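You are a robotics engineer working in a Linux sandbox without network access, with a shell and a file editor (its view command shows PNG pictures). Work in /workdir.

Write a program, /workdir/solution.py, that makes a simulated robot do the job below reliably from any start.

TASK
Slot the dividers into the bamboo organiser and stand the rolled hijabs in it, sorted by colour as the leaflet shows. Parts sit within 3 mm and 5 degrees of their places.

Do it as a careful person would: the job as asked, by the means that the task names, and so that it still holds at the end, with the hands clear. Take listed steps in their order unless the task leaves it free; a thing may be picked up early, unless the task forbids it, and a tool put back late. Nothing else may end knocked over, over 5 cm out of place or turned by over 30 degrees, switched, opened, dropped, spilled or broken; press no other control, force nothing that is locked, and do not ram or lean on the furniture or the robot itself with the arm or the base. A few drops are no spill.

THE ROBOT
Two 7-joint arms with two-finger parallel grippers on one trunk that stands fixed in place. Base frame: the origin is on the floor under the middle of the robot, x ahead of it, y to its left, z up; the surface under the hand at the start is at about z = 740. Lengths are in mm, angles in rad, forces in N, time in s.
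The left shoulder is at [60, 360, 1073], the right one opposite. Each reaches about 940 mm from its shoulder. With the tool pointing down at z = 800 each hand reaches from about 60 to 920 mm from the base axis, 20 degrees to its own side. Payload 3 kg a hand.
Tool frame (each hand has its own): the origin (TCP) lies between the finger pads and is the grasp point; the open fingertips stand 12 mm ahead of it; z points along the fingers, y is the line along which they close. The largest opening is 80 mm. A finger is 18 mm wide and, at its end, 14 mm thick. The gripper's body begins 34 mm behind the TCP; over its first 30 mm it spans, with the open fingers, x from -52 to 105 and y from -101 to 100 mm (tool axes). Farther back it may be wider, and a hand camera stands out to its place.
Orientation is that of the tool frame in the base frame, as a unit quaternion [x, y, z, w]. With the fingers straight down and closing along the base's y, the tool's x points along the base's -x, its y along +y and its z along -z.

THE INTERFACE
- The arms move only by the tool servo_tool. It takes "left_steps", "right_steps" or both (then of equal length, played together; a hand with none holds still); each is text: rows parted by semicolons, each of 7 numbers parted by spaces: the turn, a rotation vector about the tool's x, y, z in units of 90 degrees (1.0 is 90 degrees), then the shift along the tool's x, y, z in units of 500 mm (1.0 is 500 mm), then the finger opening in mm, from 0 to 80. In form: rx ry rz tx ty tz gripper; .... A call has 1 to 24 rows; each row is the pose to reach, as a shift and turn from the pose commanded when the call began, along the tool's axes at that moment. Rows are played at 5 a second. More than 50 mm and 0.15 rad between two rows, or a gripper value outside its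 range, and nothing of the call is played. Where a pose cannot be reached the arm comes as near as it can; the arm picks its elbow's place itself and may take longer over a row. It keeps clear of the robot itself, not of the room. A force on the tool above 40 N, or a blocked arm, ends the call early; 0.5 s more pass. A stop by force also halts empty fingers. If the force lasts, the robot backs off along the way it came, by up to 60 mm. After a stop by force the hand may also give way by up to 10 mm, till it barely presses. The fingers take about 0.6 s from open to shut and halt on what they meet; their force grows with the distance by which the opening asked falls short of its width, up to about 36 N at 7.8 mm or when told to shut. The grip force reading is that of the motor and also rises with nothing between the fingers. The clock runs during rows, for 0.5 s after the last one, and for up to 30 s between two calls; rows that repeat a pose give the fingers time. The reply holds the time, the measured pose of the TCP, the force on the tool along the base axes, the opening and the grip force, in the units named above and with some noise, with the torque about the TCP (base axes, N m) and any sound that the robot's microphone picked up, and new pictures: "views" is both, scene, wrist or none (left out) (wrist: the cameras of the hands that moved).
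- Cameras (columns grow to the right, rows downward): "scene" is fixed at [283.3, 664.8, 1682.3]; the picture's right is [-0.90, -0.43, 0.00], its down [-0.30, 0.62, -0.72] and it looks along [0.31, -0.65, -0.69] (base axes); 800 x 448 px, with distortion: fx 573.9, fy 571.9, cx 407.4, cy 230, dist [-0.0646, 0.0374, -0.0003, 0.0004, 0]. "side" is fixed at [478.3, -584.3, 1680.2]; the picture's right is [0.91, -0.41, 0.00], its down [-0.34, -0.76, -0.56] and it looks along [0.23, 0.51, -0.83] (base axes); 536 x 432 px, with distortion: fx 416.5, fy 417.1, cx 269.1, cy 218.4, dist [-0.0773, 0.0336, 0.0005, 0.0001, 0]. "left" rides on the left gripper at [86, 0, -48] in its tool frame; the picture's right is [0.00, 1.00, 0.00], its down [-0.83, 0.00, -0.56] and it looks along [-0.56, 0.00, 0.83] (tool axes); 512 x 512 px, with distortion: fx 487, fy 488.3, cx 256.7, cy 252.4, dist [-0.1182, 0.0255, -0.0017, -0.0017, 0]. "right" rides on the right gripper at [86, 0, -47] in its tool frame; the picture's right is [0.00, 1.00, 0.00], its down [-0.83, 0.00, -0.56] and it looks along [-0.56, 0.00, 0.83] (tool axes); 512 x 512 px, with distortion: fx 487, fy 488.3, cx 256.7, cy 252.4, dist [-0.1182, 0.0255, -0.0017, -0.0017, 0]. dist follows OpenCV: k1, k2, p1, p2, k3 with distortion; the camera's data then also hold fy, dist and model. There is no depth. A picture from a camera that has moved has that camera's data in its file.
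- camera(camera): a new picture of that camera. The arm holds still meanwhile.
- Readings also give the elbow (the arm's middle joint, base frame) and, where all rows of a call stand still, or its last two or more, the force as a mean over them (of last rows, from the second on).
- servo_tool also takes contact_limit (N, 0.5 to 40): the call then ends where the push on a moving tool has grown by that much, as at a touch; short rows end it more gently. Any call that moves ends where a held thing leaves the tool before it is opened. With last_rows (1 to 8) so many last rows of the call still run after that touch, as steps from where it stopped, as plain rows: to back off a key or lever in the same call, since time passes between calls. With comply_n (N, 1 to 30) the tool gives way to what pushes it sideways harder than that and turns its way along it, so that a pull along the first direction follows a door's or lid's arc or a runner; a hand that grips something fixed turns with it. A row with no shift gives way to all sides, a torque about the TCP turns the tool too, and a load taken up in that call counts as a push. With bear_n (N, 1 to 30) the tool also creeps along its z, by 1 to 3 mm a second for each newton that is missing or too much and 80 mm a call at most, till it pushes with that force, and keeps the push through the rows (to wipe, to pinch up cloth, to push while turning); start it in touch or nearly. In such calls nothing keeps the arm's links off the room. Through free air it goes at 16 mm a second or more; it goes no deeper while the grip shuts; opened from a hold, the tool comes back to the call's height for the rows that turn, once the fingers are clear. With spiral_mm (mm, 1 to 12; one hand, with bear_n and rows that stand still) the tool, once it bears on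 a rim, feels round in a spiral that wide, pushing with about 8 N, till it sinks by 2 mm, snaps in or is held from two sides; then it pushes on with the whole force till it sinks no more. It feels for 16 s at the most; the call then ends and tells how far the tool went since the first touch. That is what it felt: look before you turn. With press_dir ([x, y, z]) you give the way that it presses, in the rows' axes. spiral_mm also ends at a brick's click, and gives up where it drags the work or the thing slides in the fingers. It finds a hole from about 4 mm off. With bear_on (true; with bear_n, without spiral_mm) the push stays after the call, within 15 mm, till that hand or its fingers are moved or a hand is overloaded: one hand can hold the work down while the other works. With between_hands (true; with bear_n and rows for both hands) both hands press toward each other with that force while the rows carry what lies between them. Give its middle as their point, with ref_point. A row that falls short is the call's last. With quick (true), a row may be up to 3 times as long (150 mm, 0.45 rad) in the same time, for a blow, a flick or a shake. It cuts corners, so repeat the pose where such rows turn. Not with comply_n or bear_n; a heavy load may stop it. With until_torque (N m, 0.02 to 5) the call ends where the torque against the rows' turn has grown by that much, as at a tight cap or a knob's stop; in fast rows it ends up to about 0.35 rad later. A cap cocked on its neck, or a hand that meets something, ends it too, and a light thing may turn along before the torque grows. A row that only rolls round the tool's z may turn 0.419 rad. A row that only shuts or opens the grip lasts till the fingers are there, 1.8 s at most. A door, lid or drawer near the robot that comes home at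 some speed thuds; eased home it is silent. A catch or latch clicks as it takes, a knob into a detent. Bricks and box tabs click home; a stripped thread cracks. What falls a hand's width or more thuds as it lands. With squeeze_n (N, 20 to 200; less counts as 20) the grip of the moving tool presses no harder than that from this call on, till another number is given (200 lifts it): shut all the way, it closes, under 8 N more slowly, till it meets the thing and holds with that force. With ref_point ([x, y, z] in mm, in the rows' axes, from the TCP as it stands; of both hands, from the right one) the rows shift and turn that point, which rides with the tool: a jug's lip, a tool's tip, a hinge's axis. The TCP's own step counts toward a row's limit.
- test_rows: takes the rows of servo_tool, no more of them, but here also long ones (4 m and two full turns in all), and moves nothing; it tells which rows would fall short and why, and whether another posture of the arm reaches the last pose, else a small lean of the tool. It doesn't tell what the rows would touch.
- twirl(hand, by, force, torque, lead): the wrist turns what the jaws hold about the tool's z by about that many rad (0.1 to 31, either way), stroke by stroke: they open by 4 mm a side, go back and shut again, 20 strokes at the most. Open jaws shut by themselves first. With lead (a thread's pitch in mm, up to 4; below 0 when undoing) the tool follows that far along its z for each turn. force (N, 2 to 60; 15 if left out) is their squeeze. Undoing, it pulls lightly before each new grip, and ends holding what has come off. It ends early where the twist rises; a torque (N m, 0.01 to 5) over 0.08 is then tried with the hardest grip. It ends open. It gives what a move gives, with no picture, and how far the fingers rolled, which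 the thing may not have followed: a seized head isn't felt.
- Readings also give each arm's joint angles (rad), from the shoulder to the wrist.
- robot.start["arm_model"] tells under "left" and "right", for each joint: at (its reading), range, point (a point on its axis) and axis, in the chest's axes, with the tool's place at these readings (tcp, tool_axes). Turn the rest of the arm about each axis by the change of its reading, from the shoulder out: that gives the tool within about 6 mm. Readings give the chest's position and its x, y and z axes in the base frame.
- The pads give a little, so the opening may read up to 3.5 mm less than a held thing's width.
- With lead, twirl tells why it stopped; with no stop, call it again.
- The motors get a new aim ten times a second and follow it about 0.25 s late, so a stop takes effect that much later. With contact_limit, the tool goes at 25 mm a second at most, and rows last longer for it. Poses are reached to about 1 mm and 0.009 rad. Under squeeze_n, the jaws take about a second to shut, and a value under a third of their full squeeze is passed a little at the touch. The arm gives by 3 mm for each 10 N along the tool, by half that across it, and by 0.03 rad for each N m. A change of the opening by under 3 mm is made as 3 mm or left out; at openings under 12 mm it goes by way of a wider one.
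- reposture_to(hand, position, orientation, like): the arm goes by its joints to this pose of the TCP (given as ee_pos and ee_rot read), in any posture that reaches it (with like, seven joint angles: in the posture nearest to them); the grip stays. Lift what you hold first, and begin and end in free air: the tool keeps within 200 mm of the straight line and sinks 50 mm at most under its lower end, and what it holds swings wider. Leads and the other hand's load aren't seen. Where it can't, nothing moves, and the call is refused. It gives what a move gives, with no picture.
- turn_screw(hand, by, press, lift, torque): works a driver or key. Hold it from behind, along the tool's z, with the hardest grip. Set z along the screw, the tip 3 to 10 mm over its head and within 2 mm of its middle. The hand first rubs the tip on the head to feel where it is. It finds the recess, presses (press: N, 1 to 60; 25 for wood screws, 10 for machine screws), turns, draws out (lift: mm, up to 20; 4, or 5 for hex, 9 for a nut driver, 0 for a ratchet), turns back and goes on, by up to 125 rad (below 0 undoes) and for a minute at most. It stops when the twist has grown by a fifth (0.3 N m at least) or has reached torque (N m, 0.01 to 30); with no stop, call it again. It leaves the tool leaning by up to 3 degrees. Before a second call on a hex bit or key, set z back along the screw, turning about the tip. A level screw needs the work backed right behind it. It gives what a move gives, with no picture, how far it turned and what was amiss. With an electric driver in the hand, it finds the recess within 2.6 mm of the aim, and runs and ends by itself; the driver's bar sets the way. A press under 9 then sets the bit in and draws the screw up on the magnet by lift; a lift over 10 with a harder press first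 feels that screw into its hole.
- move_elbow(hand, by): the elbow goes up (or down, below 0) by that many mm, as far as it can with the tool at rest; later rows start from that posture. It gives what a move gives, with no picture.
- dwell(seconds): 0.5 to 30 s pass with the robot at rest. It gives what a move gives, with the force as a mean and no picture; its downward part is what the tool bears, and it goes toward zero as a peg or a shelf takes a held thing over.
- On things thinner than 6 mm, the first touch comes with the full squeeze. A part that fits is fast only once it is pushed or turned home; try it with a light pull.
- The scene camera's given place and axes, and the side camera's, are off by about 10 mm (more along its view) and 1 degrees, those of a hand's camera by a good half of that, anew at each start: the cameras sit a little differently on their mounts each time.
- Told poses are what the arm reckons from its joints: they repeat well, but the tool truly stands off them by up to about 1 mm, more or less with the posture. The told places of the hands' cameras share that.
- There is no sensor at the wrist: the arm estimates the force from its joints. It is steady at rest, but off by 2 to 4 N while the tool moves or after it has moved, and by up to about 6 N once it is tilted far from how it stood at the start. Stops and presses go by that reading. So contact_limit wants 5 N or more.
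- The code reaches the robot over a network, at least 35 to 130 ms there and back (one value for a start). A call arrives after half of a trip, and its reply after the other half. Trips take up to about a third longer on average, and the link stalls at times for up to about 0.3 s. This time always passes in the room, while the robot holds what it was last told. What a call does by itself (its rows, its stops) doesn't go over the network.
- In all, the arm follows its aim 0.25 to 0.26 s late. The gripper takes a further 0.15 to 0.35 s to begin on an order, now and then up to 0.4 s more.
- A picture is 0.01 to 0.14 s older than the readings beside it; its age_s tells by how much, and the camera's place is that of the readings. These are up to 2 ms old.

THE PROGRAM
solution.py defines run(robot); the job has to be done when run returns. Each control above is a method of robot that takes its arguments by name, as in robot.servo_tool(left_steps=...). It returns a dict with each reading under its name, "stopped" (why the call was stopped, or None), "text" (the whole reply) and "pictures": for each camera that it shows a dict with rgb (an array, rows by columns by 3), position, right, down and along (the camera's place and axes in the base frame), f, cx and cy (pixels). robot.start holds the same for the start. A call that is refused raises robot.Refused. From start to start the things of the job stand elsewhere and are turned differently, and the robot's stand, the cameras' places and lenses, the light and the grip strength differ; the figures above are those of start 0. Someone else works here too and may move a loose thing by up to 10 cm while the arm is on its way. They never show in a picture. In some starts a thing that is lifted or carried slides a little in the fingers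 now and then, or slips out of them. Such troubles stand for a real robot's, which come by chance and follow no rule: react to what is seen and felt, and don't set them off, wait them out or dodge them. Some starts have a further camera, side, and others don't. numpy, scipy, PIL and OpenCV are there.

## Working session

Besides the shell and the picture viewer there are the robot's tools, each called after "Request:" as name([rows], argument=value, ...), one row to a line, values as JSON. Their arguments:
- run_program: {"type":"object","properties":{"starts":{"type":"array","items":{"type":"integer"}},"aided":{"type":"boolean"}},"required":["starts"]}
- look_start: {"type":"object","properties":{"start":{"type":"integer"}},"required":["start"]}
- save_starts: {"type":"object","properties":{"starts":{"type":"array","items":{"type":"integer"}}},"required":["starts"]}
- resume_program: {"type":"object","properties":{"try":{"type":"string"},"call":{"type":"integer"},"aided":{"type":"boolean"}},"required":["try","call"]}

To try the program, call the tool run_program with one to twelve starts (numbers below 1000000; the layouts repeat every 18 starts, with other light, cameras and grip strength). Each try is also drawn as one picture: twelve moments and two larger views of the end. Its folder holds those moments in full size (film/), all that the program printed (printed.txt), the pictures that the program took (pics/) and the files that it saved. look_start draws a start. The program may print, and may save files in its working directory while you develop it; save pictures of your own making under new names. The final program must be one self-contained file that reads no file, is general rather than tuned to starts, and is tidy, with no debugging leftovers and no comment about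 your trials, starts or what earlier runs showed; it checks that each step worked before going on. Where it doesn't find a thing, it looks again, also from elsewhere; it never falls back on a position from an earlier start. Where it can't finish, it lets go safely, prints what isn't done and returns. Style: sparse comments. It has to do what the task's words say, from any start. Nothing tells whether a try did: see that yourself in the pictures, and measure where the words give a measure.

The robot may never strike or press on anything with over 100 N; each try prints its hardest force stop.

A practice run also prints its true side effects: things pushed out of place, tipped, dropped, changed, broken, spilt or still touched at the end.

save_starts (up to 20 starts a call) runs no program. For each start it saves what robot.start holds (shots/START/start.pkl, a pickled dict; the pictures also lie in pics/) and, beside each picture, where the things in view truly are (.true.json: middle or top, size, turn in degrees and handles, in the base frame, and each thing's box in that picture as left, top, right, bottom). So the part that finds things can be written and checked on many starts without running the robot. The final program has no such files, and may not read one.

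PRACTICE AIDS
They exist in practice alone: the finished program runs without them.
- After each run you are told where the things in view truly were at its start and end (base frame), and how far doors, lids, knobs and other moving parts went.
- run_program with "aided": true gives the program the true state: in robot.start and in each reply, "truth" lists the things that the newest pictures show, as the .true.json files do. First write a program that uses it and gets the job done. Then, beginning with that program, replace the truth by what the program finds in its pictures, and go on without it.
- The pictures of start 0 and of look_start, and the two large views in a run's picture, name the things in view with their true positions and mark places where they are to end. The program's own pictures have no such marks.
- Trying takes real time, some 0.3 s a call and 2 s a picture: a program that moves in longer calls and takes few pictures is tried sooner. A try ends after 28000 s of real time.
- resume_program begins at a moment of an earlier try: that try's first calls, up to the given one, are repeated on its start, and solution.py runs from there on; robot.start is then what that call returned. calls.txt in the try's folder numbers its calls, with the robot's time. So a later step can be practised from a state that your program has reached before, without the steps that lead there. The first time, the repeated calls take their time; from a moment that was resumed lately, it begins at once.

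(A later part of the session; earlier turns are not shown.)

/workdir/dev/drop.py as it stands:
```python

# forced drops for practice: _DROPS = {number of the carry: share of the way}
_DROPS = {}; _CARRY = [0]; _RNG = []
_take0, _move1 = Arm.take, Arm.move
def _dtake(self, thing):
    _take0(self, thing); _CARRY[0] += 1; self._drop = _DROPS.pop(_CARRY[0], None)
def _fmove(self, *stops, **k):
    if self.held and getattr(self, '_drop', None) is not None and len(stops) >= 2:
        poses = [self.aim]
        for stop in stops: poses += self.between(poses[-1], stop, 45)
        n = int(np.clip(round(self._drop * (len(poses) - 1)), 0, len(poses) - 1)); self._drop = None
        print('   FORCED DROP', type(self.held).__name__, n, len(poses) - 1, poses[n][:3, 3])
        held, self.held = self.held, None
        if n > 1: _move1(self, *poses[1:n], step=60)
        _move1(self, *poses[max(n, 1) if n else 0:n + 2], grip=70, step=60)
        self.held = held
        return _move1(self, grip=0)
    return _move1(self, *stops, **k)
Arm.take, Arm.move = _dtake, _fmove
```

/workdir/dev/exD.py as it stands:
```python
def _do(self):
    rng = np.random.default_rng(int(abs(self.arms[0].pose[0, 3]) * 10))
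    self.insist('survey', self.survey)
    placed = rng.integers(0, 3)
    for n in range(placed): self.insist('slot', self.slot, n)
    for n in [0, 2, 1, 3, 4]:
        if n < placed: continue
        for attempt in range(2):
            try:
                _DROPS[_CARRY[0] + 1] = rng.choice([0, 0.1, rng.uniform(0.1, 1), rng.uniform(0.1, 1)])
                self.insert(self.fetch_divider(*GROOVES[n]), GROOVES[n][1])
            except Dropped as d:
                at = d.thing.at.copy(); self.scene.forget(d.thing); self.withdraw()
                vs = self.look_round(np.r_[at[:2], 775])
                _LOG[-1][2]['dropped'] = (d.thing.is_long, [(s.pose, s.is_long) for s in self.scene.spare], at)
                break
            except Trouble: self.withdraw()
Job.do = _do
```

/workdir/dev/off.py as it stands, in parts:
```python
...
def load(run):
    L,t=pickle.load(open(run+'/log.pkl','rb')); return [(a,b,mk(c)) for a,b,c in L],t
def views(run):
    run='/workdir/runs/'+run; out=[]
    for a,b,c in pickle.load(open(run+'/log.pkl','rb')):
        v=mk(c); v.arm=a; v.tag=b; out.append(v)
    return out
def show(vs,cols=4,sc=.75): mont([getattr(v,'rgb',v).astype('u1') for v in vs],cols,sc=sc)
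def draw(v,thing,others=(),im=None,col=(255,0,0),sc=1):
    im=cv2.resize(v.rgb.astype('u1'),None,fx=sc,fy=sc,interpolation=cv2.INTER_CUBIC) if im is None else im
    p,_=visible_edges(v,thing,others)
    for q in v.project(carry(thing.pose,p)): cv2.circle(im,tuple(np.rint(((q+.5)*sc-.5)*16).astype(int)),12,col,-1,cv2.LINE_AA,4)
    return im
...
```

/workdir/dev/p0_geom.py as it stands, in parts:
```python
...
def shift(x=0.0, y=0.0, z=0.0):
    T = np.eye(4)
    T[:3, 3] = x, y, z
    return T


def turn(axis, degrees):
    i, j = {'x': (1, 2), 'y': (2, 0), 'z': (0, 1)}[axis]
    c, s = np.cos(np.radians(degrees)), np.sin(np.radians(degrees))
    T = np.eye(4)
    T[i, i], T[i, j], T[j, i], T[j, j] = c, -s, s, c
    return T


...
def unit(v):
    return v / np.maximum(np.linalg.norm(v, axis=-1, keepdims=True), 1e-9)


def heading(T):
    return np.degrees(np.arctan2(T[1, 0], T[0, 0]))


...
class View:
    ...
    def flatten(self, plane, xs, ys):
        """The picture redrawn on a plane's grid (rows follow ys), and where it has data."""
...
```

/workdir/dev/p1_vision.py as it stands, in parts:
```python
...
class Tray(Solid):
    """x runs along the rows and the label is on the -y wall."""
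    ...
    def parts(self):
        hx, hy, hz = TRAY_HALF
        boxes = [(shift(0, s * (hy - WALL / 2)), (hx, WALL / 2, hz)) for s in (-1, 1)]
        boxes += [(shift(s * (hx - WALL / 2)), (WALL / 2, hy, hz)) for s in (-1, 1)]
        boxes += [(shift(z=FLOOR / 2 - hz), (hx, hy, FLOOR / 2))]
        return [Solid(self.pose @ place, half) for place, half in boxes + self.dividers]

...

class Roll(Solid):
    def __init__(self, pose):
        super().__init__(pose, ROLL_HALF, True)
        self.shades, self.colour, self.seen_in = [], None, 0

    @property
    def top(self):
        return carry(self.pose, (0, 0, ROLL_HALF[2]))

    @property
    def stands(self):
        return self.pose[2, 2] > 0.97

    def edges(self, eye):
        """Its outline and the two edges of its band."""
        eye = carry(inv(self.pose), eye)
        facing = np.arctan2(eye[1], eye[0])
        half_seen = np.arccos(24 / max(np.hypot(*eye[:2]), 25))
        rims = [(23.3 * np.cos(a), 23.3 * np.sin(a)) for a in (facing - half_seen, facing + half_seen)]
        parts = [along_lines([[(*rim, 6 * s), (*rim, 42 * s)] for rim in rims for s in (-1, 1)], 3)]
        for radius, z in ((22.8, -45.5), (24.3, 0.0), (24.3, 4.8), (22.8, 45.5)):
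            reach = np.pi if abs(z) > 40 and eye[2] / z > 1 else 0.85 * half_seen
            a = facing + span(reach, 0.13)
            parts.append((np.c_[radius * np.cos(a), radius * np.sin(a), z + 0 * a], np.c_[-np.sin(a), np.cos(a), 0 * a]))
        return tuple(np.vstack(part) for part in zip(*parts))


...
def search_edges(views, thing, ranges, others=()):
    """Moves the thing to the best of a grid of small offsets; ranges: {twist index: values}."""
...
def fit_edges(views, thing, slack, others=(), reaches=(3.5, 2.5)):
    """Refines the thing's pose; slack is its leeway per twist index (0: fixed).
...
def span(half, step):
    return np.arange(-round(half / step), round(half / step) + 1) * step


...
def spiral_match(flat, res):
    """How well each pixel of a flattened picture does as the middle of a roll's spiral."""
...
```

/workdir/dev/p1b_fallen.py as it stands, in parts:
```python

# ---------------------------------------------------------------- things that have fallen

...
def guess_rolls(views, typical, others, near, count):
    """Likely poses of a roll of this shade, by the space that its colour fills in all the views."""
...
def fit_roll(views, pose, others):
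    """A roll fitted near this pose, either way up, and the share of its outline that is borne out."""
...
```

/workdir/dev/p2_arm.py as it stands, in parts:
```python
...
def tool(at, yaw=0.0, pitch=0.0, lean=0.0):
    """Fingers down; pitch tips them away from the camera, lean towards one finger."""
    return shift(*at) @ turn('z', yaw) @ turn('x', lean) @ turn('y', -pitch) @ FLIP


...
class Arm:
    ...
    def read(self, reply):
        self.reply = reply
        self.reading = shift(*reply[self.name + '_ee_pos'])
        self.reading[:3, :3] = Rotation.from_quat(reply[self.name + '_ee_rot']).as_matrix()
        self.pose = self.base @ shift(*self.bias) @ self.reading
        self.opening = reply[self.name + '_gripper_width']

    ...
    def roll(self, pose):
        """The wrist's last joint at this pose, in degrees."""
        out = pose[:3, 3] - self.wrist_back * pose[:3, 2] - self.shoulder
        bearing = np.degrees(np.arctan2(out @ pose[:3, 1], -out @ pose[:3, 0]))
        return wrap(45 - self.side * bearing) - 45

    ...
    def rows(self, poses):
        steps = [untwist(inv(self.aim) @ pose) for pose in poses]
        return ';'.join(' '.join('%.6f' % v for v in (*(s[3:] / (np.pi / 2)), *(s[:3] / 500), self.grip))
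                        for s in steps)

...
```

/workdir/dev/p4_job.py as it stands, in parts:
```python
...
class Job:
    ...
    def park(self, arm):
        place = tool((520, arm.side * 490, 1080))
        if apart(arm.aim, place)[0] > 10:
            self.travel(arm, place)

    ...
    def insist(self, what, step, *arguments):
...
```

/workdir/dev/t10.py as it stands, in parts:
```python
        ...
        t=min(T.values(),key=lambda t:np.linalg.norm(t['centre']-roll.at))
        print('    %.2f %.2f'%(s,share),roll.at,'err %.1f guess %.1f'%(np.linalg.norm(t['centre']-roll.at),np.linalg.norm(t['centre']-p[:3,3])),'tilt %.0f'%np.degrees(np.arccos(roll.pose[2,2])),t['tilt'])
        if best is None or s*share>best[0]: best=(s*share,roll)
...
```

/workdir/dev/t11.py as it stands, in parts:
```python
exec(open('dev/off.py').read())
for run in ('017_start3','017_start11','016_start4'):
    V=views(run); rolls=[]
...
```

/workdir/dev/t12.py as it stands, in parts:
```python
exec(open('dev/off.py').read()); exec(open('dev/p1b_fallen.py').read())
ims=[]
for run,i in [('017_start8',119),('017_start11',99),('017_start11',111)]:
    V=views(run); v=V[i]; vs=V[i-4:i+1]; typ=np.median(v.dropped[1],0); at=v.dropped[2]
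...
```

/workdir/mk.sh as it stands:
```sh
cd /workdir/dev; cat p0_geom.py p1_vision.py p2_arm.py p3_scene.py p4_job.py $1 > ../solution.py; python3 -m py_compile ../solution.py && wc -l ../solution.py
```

View /workdir/pics/a.png

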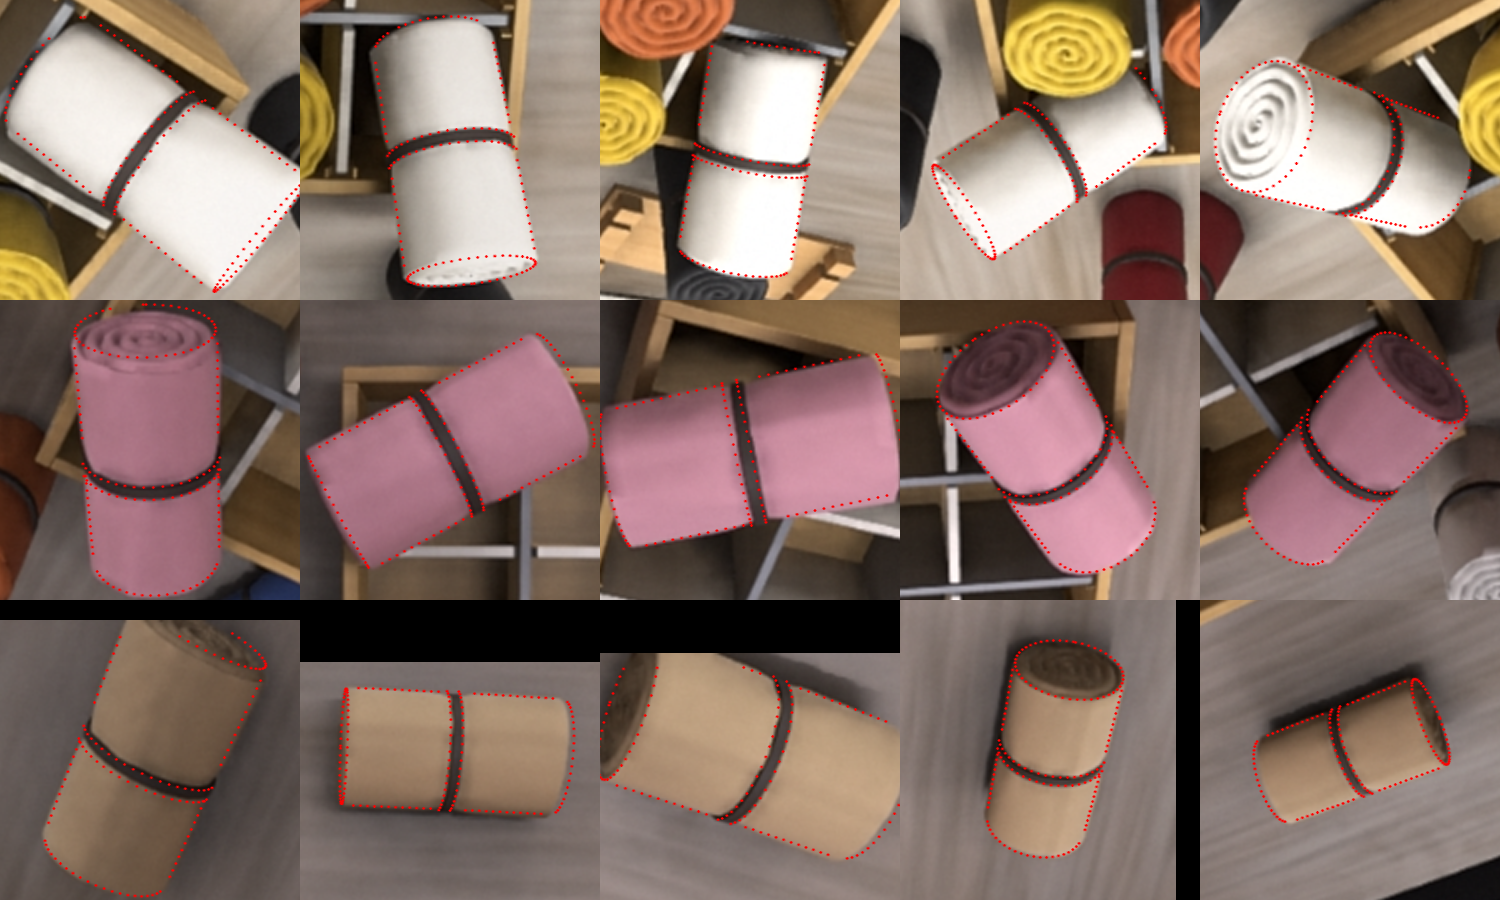

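```bash
cd /workdir && cat > dev/t13.py <<'E'
exec(open('dev/off.py').read()); exec(open('dev/p1b_fallen.py').read())
ims=[]
for run,i in [('017_start8',119),('017_start8',137),('017_start11',99),('017_start11',111),('017_start11',74),('017_start3',96),('017_start3',108),('017_start3',114),('017_start3',127)]:
    V=views(run); v=V[i]; vs=V[i-4:i+1]; typ=np.median(v.dropped[1],0); at=v.dropped[2]
    tray=Tray(*v.tray); others=tray.parts()+[Roll(p) for p,c in v.rolls]
    g=guess_rolls(vs,typ,others,at,3); share,roll=fit_roll(vs,g[0][1],others)
    T={tuple(t['centre']):t for w in vs for t in w.truth if 'roll' in t['name']}
    t=min(T.values(),key=lambda t:np.linalg.norm(t['centre']-roll.at))
    print(v.dropped[0],'%.2f %.2f'%(g[0][0],share),roll.at,roll.pose[:3,2],t['tilt'] if np.linalg.norm(t['centre']-roll.at)<8 else None)
    for flip in (0,180):
        face=roll.pose@turn('y',flip)@shift(z=46)
        for w in vs:
            f=unit(w.eye-face[:3,3])@face[:3,2]
            if f>.3:
                flat,valid=w.flatten(face,span(28,.5),span(28,.5))
                print('    end',flip,'facing %.2f'%f,'%.2f %.2f'%(spiral_match(flat,.5)[48:65,48:65].max(),spiral_match(flat[::-1].copy(),.5)[48:65,48:65].max()))
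E
python3 dev/t13.py
```

```text
white 0.18 0.67 [667.66  94.55 819.93] [0.78 0.05 0.62] 125
    end 0 facing 0.66 0.45 0.60
black 0.29 0.70 [532.65  81.66 860.66] [-0.77  0.64  0.01] None
    end 0 facing 0.65 0.61 0.44
    end 0 facing 0.45 0.42 0.43
pink 0.25 0.62 [ 519.42 -163.64  826.73] [ 0.48 -0.88  0.06] 91
    end 0 facing 0.56 0.39 0.54
    end 0 facing 0.45 0.34 0.44
    end 180 facing 0.37 0.16 0.17
tan 0.27 0.78 [351.98  21.01 763.74] [-0.01 -1.    0.02] 90
    end 0 facing 0.54 0.30 0.40
blue 0.37 0.70 [ 622.92 -259.07  764.29] [-0.36 -0.93  0.05] 90
    end 180 facing 0.36 0.09 0.10
orange 0.28 0.69 [559.77 -90.76 820.02] [0.13 0.82 0.56] 58
    end 0 facing 0.74 0.68 0.44
    end 0 facing 0.38 0.39 0.28
pink 0.32 0.72 [ 691.34 -176.9   820.33] [0.68 0.51 0.52] 60
    end 0 facing 0.39 0.40 0.37
white 0.16 0.75 [499.1   -9.75 836.3 ] [-0.52  0.19  0.83] 35
    end 0 facing 0.82 0.73 0.47
    end 0 facing 0.74 0.67 0.46
    end 0 facing 0.91 0.78 0.42
    end 0 facing 0.38 0.45 0.38
brown 0.32 0.71 [ 610.74 -190.22  820.07] [-0.13 -0.84  0.52] None
    end 0 facing 0.76 0.85 0.51
    end 0 facing 0.34 0.39 0.39
```

```bash
cd /workdir && cat > dev/t14.py <<'E'
src=open('dev/p1_vision.py').read()
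exec(open('dev/off.py').read()); exec(open('dev/p1b_fallen.py').read())
import re
cls=src[src.index('class Roll'):src.index('# ------',src.index('class Roll'))].replace('(24.3, 0.0), (24.3, 4.8)','(BR, B-2.4), (BR, B+2.4)')
B=2.4;BR=24.3; exec(cls)
for run,i,fl in [('017_start8',119,180),('017_start8',137,0),('017_start11',99,180),('017_start11',111,180),('017_start3',96,0),('017_start3',114,0),('017_start3',127,0),('017_start8',125,0)]:
    V=views(run); v=V[i]; vs=V[i-4:i+1]; typ=np.median(v.dropped[1],0); at=v.dropped[2]
    tray=Tray(*v.tray); others=tray.parts()+[Roll(p) for p,c in v.rolls]
    B=2.4; g=guess_rolls(vs,typ,others,at,3); share,roll=fit_roll(vs,g[0][1],others); P=roll.pose@turn('y',fl); out=[]
    for B in (-6,-4,-2,0,2,4,6):
        r=Roll(P); search_edges(vs,r,{2:span(5,.5)},others); out.append(fit_edges(vs,r,(4,4,4,.08,.08,0),others)[0])
    print(v.dropped[0],np.array(out))
E
python3 dev/t14.py
```

```text
white [0.63 0.61 0.69 0.71 0.59 0.65 0.56]
black [0.64 0.63 0.69 0.71 0.74 0.69 0.68]
pink [0.58 0.6  0.64 0.62 0.61 0.6  0.57]
tan [0.7  0.67 0.78 0.75 0.73 0.7  0.62]
orange [0.64 0.69 0.64 0.72 0.7  0.65 0.7 ]
white [0.61 0.68 0.69 0.63 0.74 0.7  0.72]
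brown [0.6  0.69 0.62 0.76 0.74 0.71 0.67]
tan [0.66 0.66 0.68 0.69 0.71 0.74 0.7 ]
```

```bash
cd /workdir && sed -i 's/(24.3, 0.0), (24.3, 4.8)/(24.3, -2.4), (24.3, 2.4)/' dev/p1_vision.py && python3 - <<'E'
s=open('/workdir/dev/exD.py').read()
s=s.replace("    self.insist('survey', self.survey)\n","""    self.insist('survey', self.survey)
    a = self.arms[0]; self.park(a); self.park(self.arms[1])
    for P in (tool((600, 100, 900), 0, 45), tool((700, 100, 900), 0, -50), tool((1200, 100, 900), 0, 0), tool((520, -400, 1080), 0, 0)):
        r = a.robot.test_rows(left_steps=a.rows([P])); print('TEST', {k: v for k, v in r.items() if k not in ('truth', 'pictures')})
""")
open('/workdir/dev/exD.py','w').write(s)
E
sh mk.sh "dbg.py drop.py exD.py"; python3 -c "
import pickle,numpy as np
s=pickle.load(open('/workdir/shots/0/start.pkl','rb')); print({k:np.round(v,2).tolist() for k,v in s['arm_model']['left'].items() if k in ('range','at','point','axis')})"; cat dev/kin.py | head -40
```

```text
1463 ../solution.py
{'at': [-0.58, -0.4, -0.0, 2.46, -0.0, 1.08, -0.58], 'range': [[-2.86, 2.86], [-1.73, 1.73], [-2.86, 2.86], [0.1, 3.04], [-2.86, 2.86], [-0.58, 3.12], [-3.65, 2.08]], 'point': [[60.0, 360.0, 0.0], [60.0, 360.0, 0.0], [-42.0, 293.8, 291.7], [21.8, 335.4, 323.4], [337.9, 541.2, 214.2], [337.9, 541.2, 214.2], [411.8, 589.2, 107.2]], 'axis': [[0.0, 0.0, -1.0], [-0.54, 0.84, 0.0], [0.32, 0.21, -0.92], [-0.55, 0.84, -0.0], [-0.74, -0.48, 0.47], [-0.55, 0.84, -0.0], [-0.0, 0.0, 1.0]]}
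import numpy as np, pickle
from scipy.spatial.transform import Rotation as Rot
def down(yaw=0.0, pitch=0.0):
    return (Rot.from_euler('z',yaw,degrees=True)*Rot.from_euler('y',-pitch,degrees=True)).as_matrix()@np.diag([-1.,1,-1])
class Kin:
    def __init__(s,m,chest=(0,0,1073)):
        s.at=np.array(m['at']); s.rng=np.array(m['range']); s.pt=np.array(m['point'])+chest; s.ax=np.array(m['axis']); s.ax/=np.linalg.norm(s.ax,axis=1)[:,None]
        s.tcp=np.array(m['tcp'])+chest; s.R=np.array(m['tool_axes']).T
    def fk(s,q):
        R=np.eye(3); t=np.zeros(3); P=[];A=[]
        for i in range(7):
            P.append(R@s.pt[i]+t); A.append(R@s.ax[i])
            r=Rot.from_rotvec(s.ax[i]*(q[i]-s.at[i])).as_matrix()
            t=t+R@(s.pt[i]-r@s.pt[i]); R=R@r
        return R@s.tcp+t,R@s.R,np.array(P),np.array(A)
    def ik(s,p,R,q=None,it=80):
        q=s.at.copy() if q is None else q.copy()
        for _ in range(it):
            a,b,P,A=s.fk(q)
            e=np.r_[(p-a)/300,Rot.from_matrix(R@b.T).as_rotvec()]
            if np.abs(e).max()<1e-4: break
            J=np.vstack([np.cross(A,a-P).T/300,A.T])
            dq=J.T@np.linalg.solve(J@J.T+1e-3*np.eye(6),e); dq*=min(1,0.3/np.abs(dq).max())
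            q=np.clip(q+dq,s.rng[:,0],s.rng[:,1])
        return q,np.linalg.norm(e[:3])*300,np.linalg.norm(e[3:])
if __name__=='__main__':
    d=pickle.load(open('shots/0/start.pkl','rb'))
    K=Kin(d['arm_model']['right'])
    for p in [(862,-110,795),(868,-99,880),(868,-99,900),(862,-260,880),(855,52,880),(700,150,880),(750,160,880),(750,160,900),(650,160,900),(400,100,900),(337,-143,820),(337,-143,950)]:
      for yaw in (-90,0,90):
        q,a,b=K.ik(np.array(p,float),down(yaw)); print(p,yaw,np.round(q,2),round(a,1),round(b,3))
    K=Kin(d['arm_model']['left'])
    for p in [(852,3,880),(856,43,880),(857,210,880),(750,-200,880),(650,-260,900)]:
      for yaw in (-90,0,90):
        q,a,b=K.ik(np.array(p,float),down(yaw)); print('L',p,yaw,np.round(q,2),round(a,1),round(b,3))
```

Request:
run_program(starts=[1,5,9,12], aided=true)

```text
start 1: the program ran to its end; ended at 312 s after 186 calls; force stops 0; side effects: none; picture: runs/018_start1/film.png
truly, at the start (base frame, mm): bamboo organiser middle [595.0, -25.0, 772.0], turned -92.0 degrees; long divider middle [773.0, 88.0, 775.0], turned -92.0 degrees; long divider middle [808.0, 87.0, 775.0], turned -92.0 degrees; short divider middle [742.0, -160.0, 775.0], turned -90.0 degrees; short divider middle [777.0, -160.0, 775.0], turned -90.0 degrees; short divider middle [812.0, -160.0, 775.0], turned -90.0 degrees; rolled hijab middle [592.0, -209.0, 786.0], turned 0.0 degrees; rolled hijab middle [432.0, 81.0, 786.0], turned 95.0 degrees; rolled hijab middle [604.0, -285.0, 786.0], turned -144.0 degrees; rolled hijab middle [571.0, 267.0, 786.0], turned 145.0 degrees; rolled hijab middle [699.0, 242.0, 786.0], turned 113.0 degrees; rolled hijab middle [487.0, -327.0, 786.0], turned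 57.0 degrees; rolled hijab middle [724.0, 326.0, 786.0], turned 170.0 degrees; rolled hijab middle [695.0, -306.0, 786.0], turned 103.0 degrees; rolled hijab middle [416.0, -181.0, 786.0], turned -144.0 degrees; rolled hijab middle [432.0, 201.0, 786.0], turned 157.0 degrees
truly, at the end (base frame, mm): bamboo organiser middle [595.0, -25.0, 772.0], turned -92.0 degrees; long divider middle [773.0, 87.0, 775.0], turned -92.0 degrees; long divider middle [808.0, 87.0, 775.0], turned -92.0 degrees; short divider middle [619.0, -17.0, 747.0], turned -115.0 degrees; short divider middle [625.0, -70.0, 780.0], turned -91.0 degrees; short divider middle [784.0, -160.0, 760.0], turned -90.0 degrees; rolled hijab middle [592.0, -209.0, 786.0], turned 0.0 degrees; rolled hijab middle [432.0, 81.0, 786.0], turned 95.0 degrees; rolled hijab middle [604.0, -285.0, 786.0], turned -144.0 degrees; rolled hijab middle [571.0, 267.0, 786.0], turned 145.0 degrees; rolled hijab middle [699.0, 242.0, 786.0], turned 113.0 degrees; rolled hijab middle [487.0, -327.0, 786.0], turned 57.0 degrees; rolled hijab middle [724.0, 326.0, 786.0], turned 170.0 degrees; rolled hijab middle [695.0, -306.0, 786.0], turned 103.0 degrees; rolled hijab middle [416.0, -181.0, 786.0], turned -144.0 degrees; rolled hijab middle [432.0, 201.0, 786.0], turned 157.0 degrees
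END 298.6 312.1

start 5: the program ran to its end; ended at 296 s after 182 calls; force stops 0; side effects: none; picture: runs/018_start5/film.png
truly, at the start (base frame, mm): bamboo organiser middle [650.0, 26.0, 772.0], turned -90.0 degrees; long divider middle [809.0, 149.0, 775.0], turned -86.0 degrees; long divider middle [844.0, 151.0, 775.0], turned -86.0 degrees; short divider middle [792.0, -110.0, 775.0], turned -90.0 degrees; short divider middle [827.0, -110.0, 775.0], turned -90.0 degrees; short divider middle [862.0, -110.0, 775.0], turned -90.0 degrees; rolled hijab middle [657.0, -160.0, 786.0], turned 19.0 degrees; rolled hijab middle [459.0, 93.0, 786.0], turned -112.0 degrees; rolled hijab middle [650.0, -238.0, 786.0], turned -156.0 degrees; rolled hijab middle [659.0, 318.0, 786.0], turned 174.0 degrees; rolled hijab middle [740.0, 218.0, 786.0], turned 46.0 degrees; rolled hijab middle [528.0, -299.0, 786.0], turned -6.0 degrees; rolled hijab middle [786.0, 323.0, 786.0], turned -99.0 degrees; rolled hijab middle [802.0, -260.0, 786.0], turned -147.0 degrees; rolled hijab middle [485.0, -83.0, 786.0], turned 46.0 degrees; rolled hijab middle [413.0, 172.0, 786.0], turned -97.0 degrees
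truly, at the end (base frame, mm): bamboo organiser middle [650.0, 26.0, 772.0], turned -90.0 degrees; long divider middle [683.0, 26.0, 774.0], turned -90.0 degrees; long divider middle [816.0, 149.0, 760.0], turned -85.0 degrees; short divider middle [786.0, -113.0, 775.0], turned -90.0 degrees; short divider middle [715.0, -27.0, 779.0], turned -90.0 degrees; short divider middle [643.0, 20.0, 787.0], turned -148.0 degrees; rolled hijab middle [657.0, -160.0, 786.0], turned 19.0 degrees; rolled hijab middle [459.0, 93.0, 786.0], turned -112.0 degrees; rolled hijab middle [650.0, -238.0, 786.0], turned -156.0 degrees; rolled hijab middle [659.0, 318.0, 786.0], turned 174.0 degrees; rolled hijab middle [740.0, 218.0, 786.0], turned 46.0 degrees; rolled hijab middle [528.0, -299.0, 786.0], turned -6.0 degrees; rolled hijab middle [786.0, 323.0, 786.0], turned -99.0 degrees; rolled hijab middle [802.0, -260.0, 786.0], turned -147.0 degrees; rolled hijab middle [485.0, -83.0, 786.0], turned 46.0 degrees; rolled hijab middle [413.0, 172.0, 786.0], turned -97.0 degrees
END 282.5 295.5

start 9: the program ran to its end; ended at 303 s after 182 calls; force stops 0; side effects: none; picture: runs/018_start9/film.png
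truly, at the start (base frame, mm): bamboo organiser middle [649.0, 34.0, 772.0], turned -90.0 degrees; long divider middle [821.0, 136.0, 775.0], turned -89.0 degrees; long divider middle [856.0, 136.0, 775.0], turned -89.0 degrees; short divider middle [792.0, -110.0, 775.0], turned -90.0 degrees; short divider middle [827.0, -110.0, 775.0], turned -90.0 degrees; short divider middle [862.0, -110.0, 775.0], turned -90.0 degrees; rolled hijab middle [642.0, -160.0, 786.0], turned -163.0 degrees; rolled hijab middle [425.0, 199.0, 786.0], turned 82.0 degrees; rolled hijab middle [647.0, -241.0, 786.0], turned -155.0 degrees; rolled hijab middle [524.0, 291.0, 786.0], turned 58.0 degrees; rolled hijab middle [737.0, 222.0, 786.0], turned 51.0 degrees; rolled hijab middle [530.0, -237.0, 786.0], turned -141.0 degrees; rolled hijab middle [796.0, 321.0, 786.0], turned 169.0 degrees; rolled hijab middle [799.0, -256.0, 786.0], turned -126.0 degrees; rolled hijab middle [437.0, -64.0, 786.0], turned 8.0 degrees; rolled hijab middle [618.0, 387.0, 786.0], turned 46.0 degrees
truly, at the end (base frame, mm): bamboo organiser middle [649.0, 34.0, 772.0], turned -90.0 degrees; long divider middle [787.0, 135.0, 753.0], turned -90.0 degrees; long divider middle [852.0, 137.0, 775.0], turned -89.0 degrees; short divider middle [684.0, 111.0, 783.0], turned -162.0 degrees; short divider middle [641.0, 64.0, 768.0], turned -102.0 degrees; short divider middle [830.0, -111.0, 760.0], turned -90.0 degrees; rolled hijab middle [642.0, -160.0, 786.0], turned -163.0 degrees; rolled hijab middle [425.0, 199.0, 786.0], turned 82.0 degrees; rolled hijab middle [647.0, -241.0, 786.0], turned -155.0 degrees; rolled hijab middle [524.0, 291.0, 786.0], turned 58.0 degrees; rolled hijab middle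 [735.0, 222.0, 786.0], turned 52.0 degrees; rolled hijab middle [530.0, -237.0, 786.0], turned -141.0 degrees; rolled hijab middle [796.0, 321.0, 786.0], turned 169.0 degrees; rolled hijab middle [799.0, -256.0, 786.0], turned -126.0 degrees; rolled hijab middle [437.0, -64.0, 786.0], turned 8.0 degrees; rolled hijab middle [618.0, 387.0, 786.0], turned 46.0 degrees
END 291.1 302.9

start 12: the program ran to its end; ended at 201 s after 143 calls; force stops 0; side effects: long divider0 is still touched; picture: runs/018_start12/film.png
truly, at the start (base frame, mm): bamboo organiser middle [581.0, -16.0, 772.0], turned -88.0 degrees; long divider middle [746.0, 176.0, 775.0], turned -94.0 degrees; long divider middle [781.0, 173.0, 775.0], turned -94.0 degrees; short divider middle [742.0, -160.0, 775.0], turned -90.0 degrees; short divider middle [777.0, -160.0, 775.0], turned -90.0 degrees; short divider middle [812.0, -160.0, 775.0], turned -90.0 degrees; rolled hijab middle [607.0, -210.0, 786.0], turned 19.0 degrees; rolled hijab middle [379.0, 210.0, 786.0], turned 142.0 degrees; rolled hijab middle [580.0, -337.0, 786.0], turned -174.0 degrees; rolled hijab middle [498.0, 192.0, 786.0], turned -29.0 degrees; rolled hijab middle [680.0, 246.0, 786.0], turned 88.0 degrees; rolled hijab middle [400.0, -151.0, 786.0], turned -121.0 degrees; rolled hijab middle [674.0, 348.0, 786.0], turned -25.0 degrees; rolled hijab middle [765.0, -316.0, 786.0], turned 82.0 degrees; rolled hijab middle [506.0, -212.0, 786.0], turned -23.0 degrees; rolled hijab middle [432.0, 297.0, 786.0], turned 91.0 degrees
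truly, at the end (base frame, mm): bamboo organiser middle [582.0, -13.0, 772.0], turned -87.0 degrees; long divider middle [617.0, -12.0, 821.0], turned -88.0 degrees; long divider middle [781.0, 173.0, 775.0], turned -94.0 degrees; short divider middle [742.0, -160.0, 775.0], turned -90.0 degrees; short divider middle [777.0, -160.0, 775.0], turned -90.0 degrees; short divider middle [812.0, -160.0, 775.0], turned -90.0 degrees; rolled hijab middle [607.0, -210.0, 786.0], turned 19.0 degrees; rolled hijab middle [379.0, 210.0, 786.0], turned 142.0 degrees; rolled hijab middle [580.0, -337.0, 786.0], turned -174.0 degrees; rolled hijab middle [498.0, 192.0, 786.0], turned -29.0 degrees; rolled hijab middle [680.0, 246.0, 786.0], turned 88.0 degrees; rolled hijab middle [400.0, -151.0, 786.0], turned -121.0 degrees; rolled hijab middle [674.0, 348.0, 786.0], turned -25.0 degrees; rolled hijab middle [765.0, -316.0, 786.0], turned 82.0 degrees; rolled hijab middle [506.0, -212.0, 786.0], turned -23.0 degrees; rolled hijab middle [432.0, 297.0, 786.0], turned 91.0 degrees
  NOTE slot it didn't go into its grooves
  NOTE slot it didn't go into its grooves
  NOTE slot it didn't go into its grooves
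Not done: slot (it didn't go into its grooves)
END 200.4 188.2
```

```bash
cd /workdir && grep TEST runs/018_start12/dbg.txt | cut -c1-700; sed -n '/TEST/,$p' runs/018_start12/dbg.txt | grep -v TEST | cut -c1-260 | head -70
```

```text
TEST {'stopped': None, 'text': 'every row is in reach', 'every row is in reach': ''}
TEST {'stopped': None, 'text': 'left hand would fall short: row 1 (row 1: the arm is stretched; short by 66.0 mm and 0.122 rad; no clear posture reaches the last pose from here)', 'left hand would fall short': 'row 1 (row 1: the arm is stretched; short by 66.0 mm and 0.122 rad; no clear posture reaches the last pose from here)'}
TEST {'stopped': None, 'text': 'left hand would fall short: row 1 (row 1: the arm is stretched; short by 410.0 mm and 0.0 rad; no clear posture reaches the last pose from here)', 'left hand would fall short': 'row 1 (row 1: the arm is stretched; short by 410.0 mm and 0.0 rad; no clear posture reaches the last pose from here)'}
TEST {'stopped': None, 'text': 'left hand would fall short: row 1 (row 1: the arm is stretched; short by 136.0 mm and 0.0 rad; no clear posture reaches the last pose from here)', 'left hand would fall short': 'row 1 (row 1: the arm is stretched; short by 136.0 mm and 0.0 rad; no clear posture reaches the last pose from here)'}
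  #18 look left call 47 view [ 0.3  0.4  0.   1.7 -0.   1.   0.3]
  #19 look left call 49 view [0.4 0.6 0.2 1.2 0.1 1.7 0.6]
  #20 look left call 52 fetch_divider [ 0.1  0.8  0.2  1.5 -0.2  0.9 -1.2]
   hover left 0.74 86 -16.0 0
  #21 look left call 59 spot [ 0.4  0.6  0.3  1.7 -0.2  0.9 -0.8]
  #22 look right call 60 spot [ 0.4 -0.5  0.1  2.7  0.2  0.7 -0.4]
   hold 0.89 96
   off [-0.5  2.7  1.4 -0.   0.  -0.2]
  #23 look left call 62 spot [ 0.4  0.6  0.3  1.7 -0.2  0.9 -0.8]
  #24 look right call 63 spot [ 0.4 -0.5  0.1  2.7  0.2  0.7 -0.4]
   hold 0.91 95
   off [-0.3 -0.4  0.2 -0.   0.   0.4]
   settle [0.6 0.3 0.2]
   settle [-0.1 -0.8 -0.3]
   settle [-0.2  0.5 -0.3]
  #25 look left call 68 spot [ 0.4  0.7  0.3  1.7 -0.3  0.8 -0.8]
  #26 look right call 69 spot [ 0.4 -0.5  0.1  2.7  0.2  0.7 -0.4]
   hold 0.98 85
   entry (np.float64(2.8479848697784504), np.float64(4.316866890973828))
  NOTE slot it didn't go into its grooves
  #27 look right call 73 view [0.3 0.5 0.3 1.3 0.1 1.6 0.6]
  #28 look left call 76 spot [ 0.2  0.6  0.4  1.7 -0.2  0.8 -0.8]
  #29 look right call 77 spot [ 0.3 -0.5  0.1  2.7  0.2  0.7 -0.4]
   hold 0.86 96
   off [ 3.5 -0.1 -3.4  0.2  0.7  0.9]
  #30 look left call 79 spot [ 0.2  0.6  0.4  1.7 -0.2  0.8 -0.8]
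  #31 look right call 80 spot [ 0.3 -0.5  0.1  2.7  0.2  0.7 -0.4]
   hold 0.89 96
   off [ 0.7  0.7  0.3 -0.3 -0.1  0.2]
   settle [-0.4  0.4 -0. ]
  #32 look left call 83 spot [ 0.3  0.7  0.4  1.7 -0.3  0.8 -0.8]
  #33 look right call 84 spot [ 0.3 -0.5  0.1  2.7  0.2  0.7 -0.4]
   hold 0.92 86
   entry (np.float64(2.541400398627237), np.float64(4.170282035577232))
  NOTE slot it didn't go into its grooves
  !! call 86 left _fmove stopped: None [ 518.6  494.3 1072.8] [-0.5, 0.0, -3.3] 3.4 ["left joints allow a turn about the tool's z of: [3.316, -2.443]"] [-0.298, -0.202, 0.01, 2.29, 0.014, 1.061, -0.288]
  NOTE slot the left hand was held up
  #34 look right call 88 view [0.3 0.6 0.3 1.3 0.1 1.6 0.6]
  #35 look left call 91 spot [ 0.1  0.6  0.5  1.8 -0.3  0.7 -0.8]
  #36 look right call 92 spot [ 0.3 -0.5  0.2  2.7  0.2  0.7 -0.5]
   hold 0.88 98
   off [ 1.8  1.7 -1.5 -0.2 -0.2  0.5]
   settle [ 0.3 -0.1  0.3]
  !! call 94 left _fmove stopped: stopped in row 9 (left hand): the force on the tool changed by as much as was asked; the commanded pose now lies on the row's line, as far along as the tool got [616.  -30.4 847.6] [0.7, -3.1, -0.6] 3.4  [0.152, 0.719, 0.49, 1
  #37 look left call 95 spot [ 0.2  0.7  0.5  1.8 -0.3  0.7 -0.8]
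  #38 look right call 96 spot [ 0.3 -0.5  0.2  2.7  0.2  0.7 -0.5]
   hold 0.89 88
   entry (np.float64(2.540983263157399), np.float64(4.978902433541486))
  NOTE slot it didn't go into its grooves
  #39 look right call 100 view [0.3 0.6 0.3 1.3 0.1 1.6 0.6]
  #40 look left call 103 spot [-0.   0.7  0.7  1.8 -0.3  0.7 -0.8]
  #41 look right call 104 spot [ 0.3 -0.5  0.2  2.7  0.3  0.7 -0.5]
   hold 0.89 100
   off [ 3.   0.2 -0.9 -0.2  0.5  0.4]
  #42 look left call 106 spot [-0.   0.7  0.7  1.8 -0.3  0.7 -0.8]
  #43 look right call 107 spot [ 0.3 -0.5  0.2  2.7  0.3  0.7 -0.5]
   hold 0.88 100
   off [ 0.1  0.1  0.8 -0.1  0.2  0.1]
   settle [-0.2 -0.2  0.6]
  !! call 109 left _fmove stopped: stopped in row 7 (left hand): the force on the tool changed by as much as was asked; the commanded pose now lies on the row's line, as far along as the tool got [616.9 -28.1 853. ] [0.3, -1.8, 0.0] 3.4  [0.016, 0.745, 0.62, 1
  #44 look left call 110 spot [ 0.   0.7  0.6  1.8 -0.4  0.6 -0.8]
  #45 look right call 111 spot [ 0.3 -0.5  0.2  2.7  0.3  0.7 -0.5]
   hold 0.87 95
   entry (np.float64(1.082842691980649), np.float64(2.9091829322311127))
  NOTE slot it didn't go into its grooves
  #46 look right call 115 view [0.2 0.6 0.4 1.3 0.  1.6 0.6]
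  #47 look left call 118 spot [-0.2  0.8  0.8  1.8 -0.5  0.6 -0.7]
  #48 look right call 119 spot [ 0.3 -0.5  0.2  2.7  0.3  0.7 -0.5]
   hold 0.87 103
   off [ 3.5  0.1 -0.8  0.1  0.5  0.7]
```

```bash
cd /workdir && cat > dev/t15.py <<'E'
exec(open('dev/off.py').read())
V=views('018_start12')
ims=[]
for i in (19,21,22,24,25,26,27,31,33,38):
    v=V[i]; tt=[t for t in v.truth if 'organ' in t['name'] or 'long' in t['name']]
    print(i,v.arm,v.tray[0][:3,3],round(heading(v.tray[0]),2),[(t['centre'],t['yaw'],t['tilt']) for t in tt][:2], v.mount[:3,3], v.base[:3,3])
    if i in (24,25,26,33): ims.append(draw(v,Tray(v.tray[0]),sc=1.5))
show(ims,2,1)
E
python3 dev/t15.py
```

```text
19 left [580.64 -15.59 772.  ] -87.8 [([581.0, -16.0, 772.0], -88.0, 0), ([746.0, 176.0, 775.0], -94.0, 0)] [ 1.57  3.13 11.01] [0. 0. 0.]
21 left [580.99 -15.77 772.  ] -87.77 [([581.0, -16.0, 772.0], -88.0, 0), ([614.0, -14.0, 861.0], -88.0, 0)] [ 1.57  3.13 11.01] [0. 0. 0.]
22 right [580.99 -15.77 772.  ] -87.77 [([581.0, -16.0, 772.0], -88.0, 0), ([614.0, -14.0, 861.0], -88.0, 0)] [1.02 0.07 6.3 ] [-1.72  0.17  0.  ]
24 right [581.09 -16.5  772.  ] -87.85 [([581.0, -16.0, 772.0], -88.0, 0), ([617.0, -14.0, 860.0], -88.0, 0)] [1.02 0.07 6.3 ] [-1.72  0.17  0.  ]
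25 left [581.18 -16.68 772.  ] -87.9 [([581.0, -16.0, 772.0], -88.0, 0), ([616.0, -14.0, 822.0], -89.0, 4)] [ 1.57  3.13 11.01] [0. 0. 0.]
26 right [581.18 -16.68 772.  ] -87.9 [([581.0, -16.0, 772.0], -88.0, 0), ([616.0, -14.0, 822.0], -89.0, 4)] [1.02 0.07 6.3 ] [-1.72  0.17  0.  ]
27 right [581.18 -16.68 772.  ] -87.9 [([581.0, -16.0, 772.0], -88.0, 0), ([501.0, 492.0, 1048.0], 0.0, 4)] [1.02 0.07 6.3 ] [-1.72  0.17  0.  ]
31 right [581.4  -16.42 772.  ] -87.87 [([581.0, -16.0, 772.0], -88.0, 0), ([616.0, -13.0, 860.0], -88.0, 0)] [1.02 0.07 6.3 ] [-1.72  0.17  0.  ]
33 right [581.03 -16.38 772.  ] -87.89 [([581.0, -16.0, 772.0], -88.0, 0), ([617.0, -14.0, 821.0], -89.0, 5)] [1.02 0.07 6.3 ] [-1.72  0.17  0.  ]
38 right [581.34 -16.47 772.  ] -87.8 [([581.0, -15.0, 772.0], -88.0, 0), ([617.0, -13.0, 821.0], -89.0, 5)] [1.02 0.07 6.3 ] [-1.72  0.17  0.  ]
```

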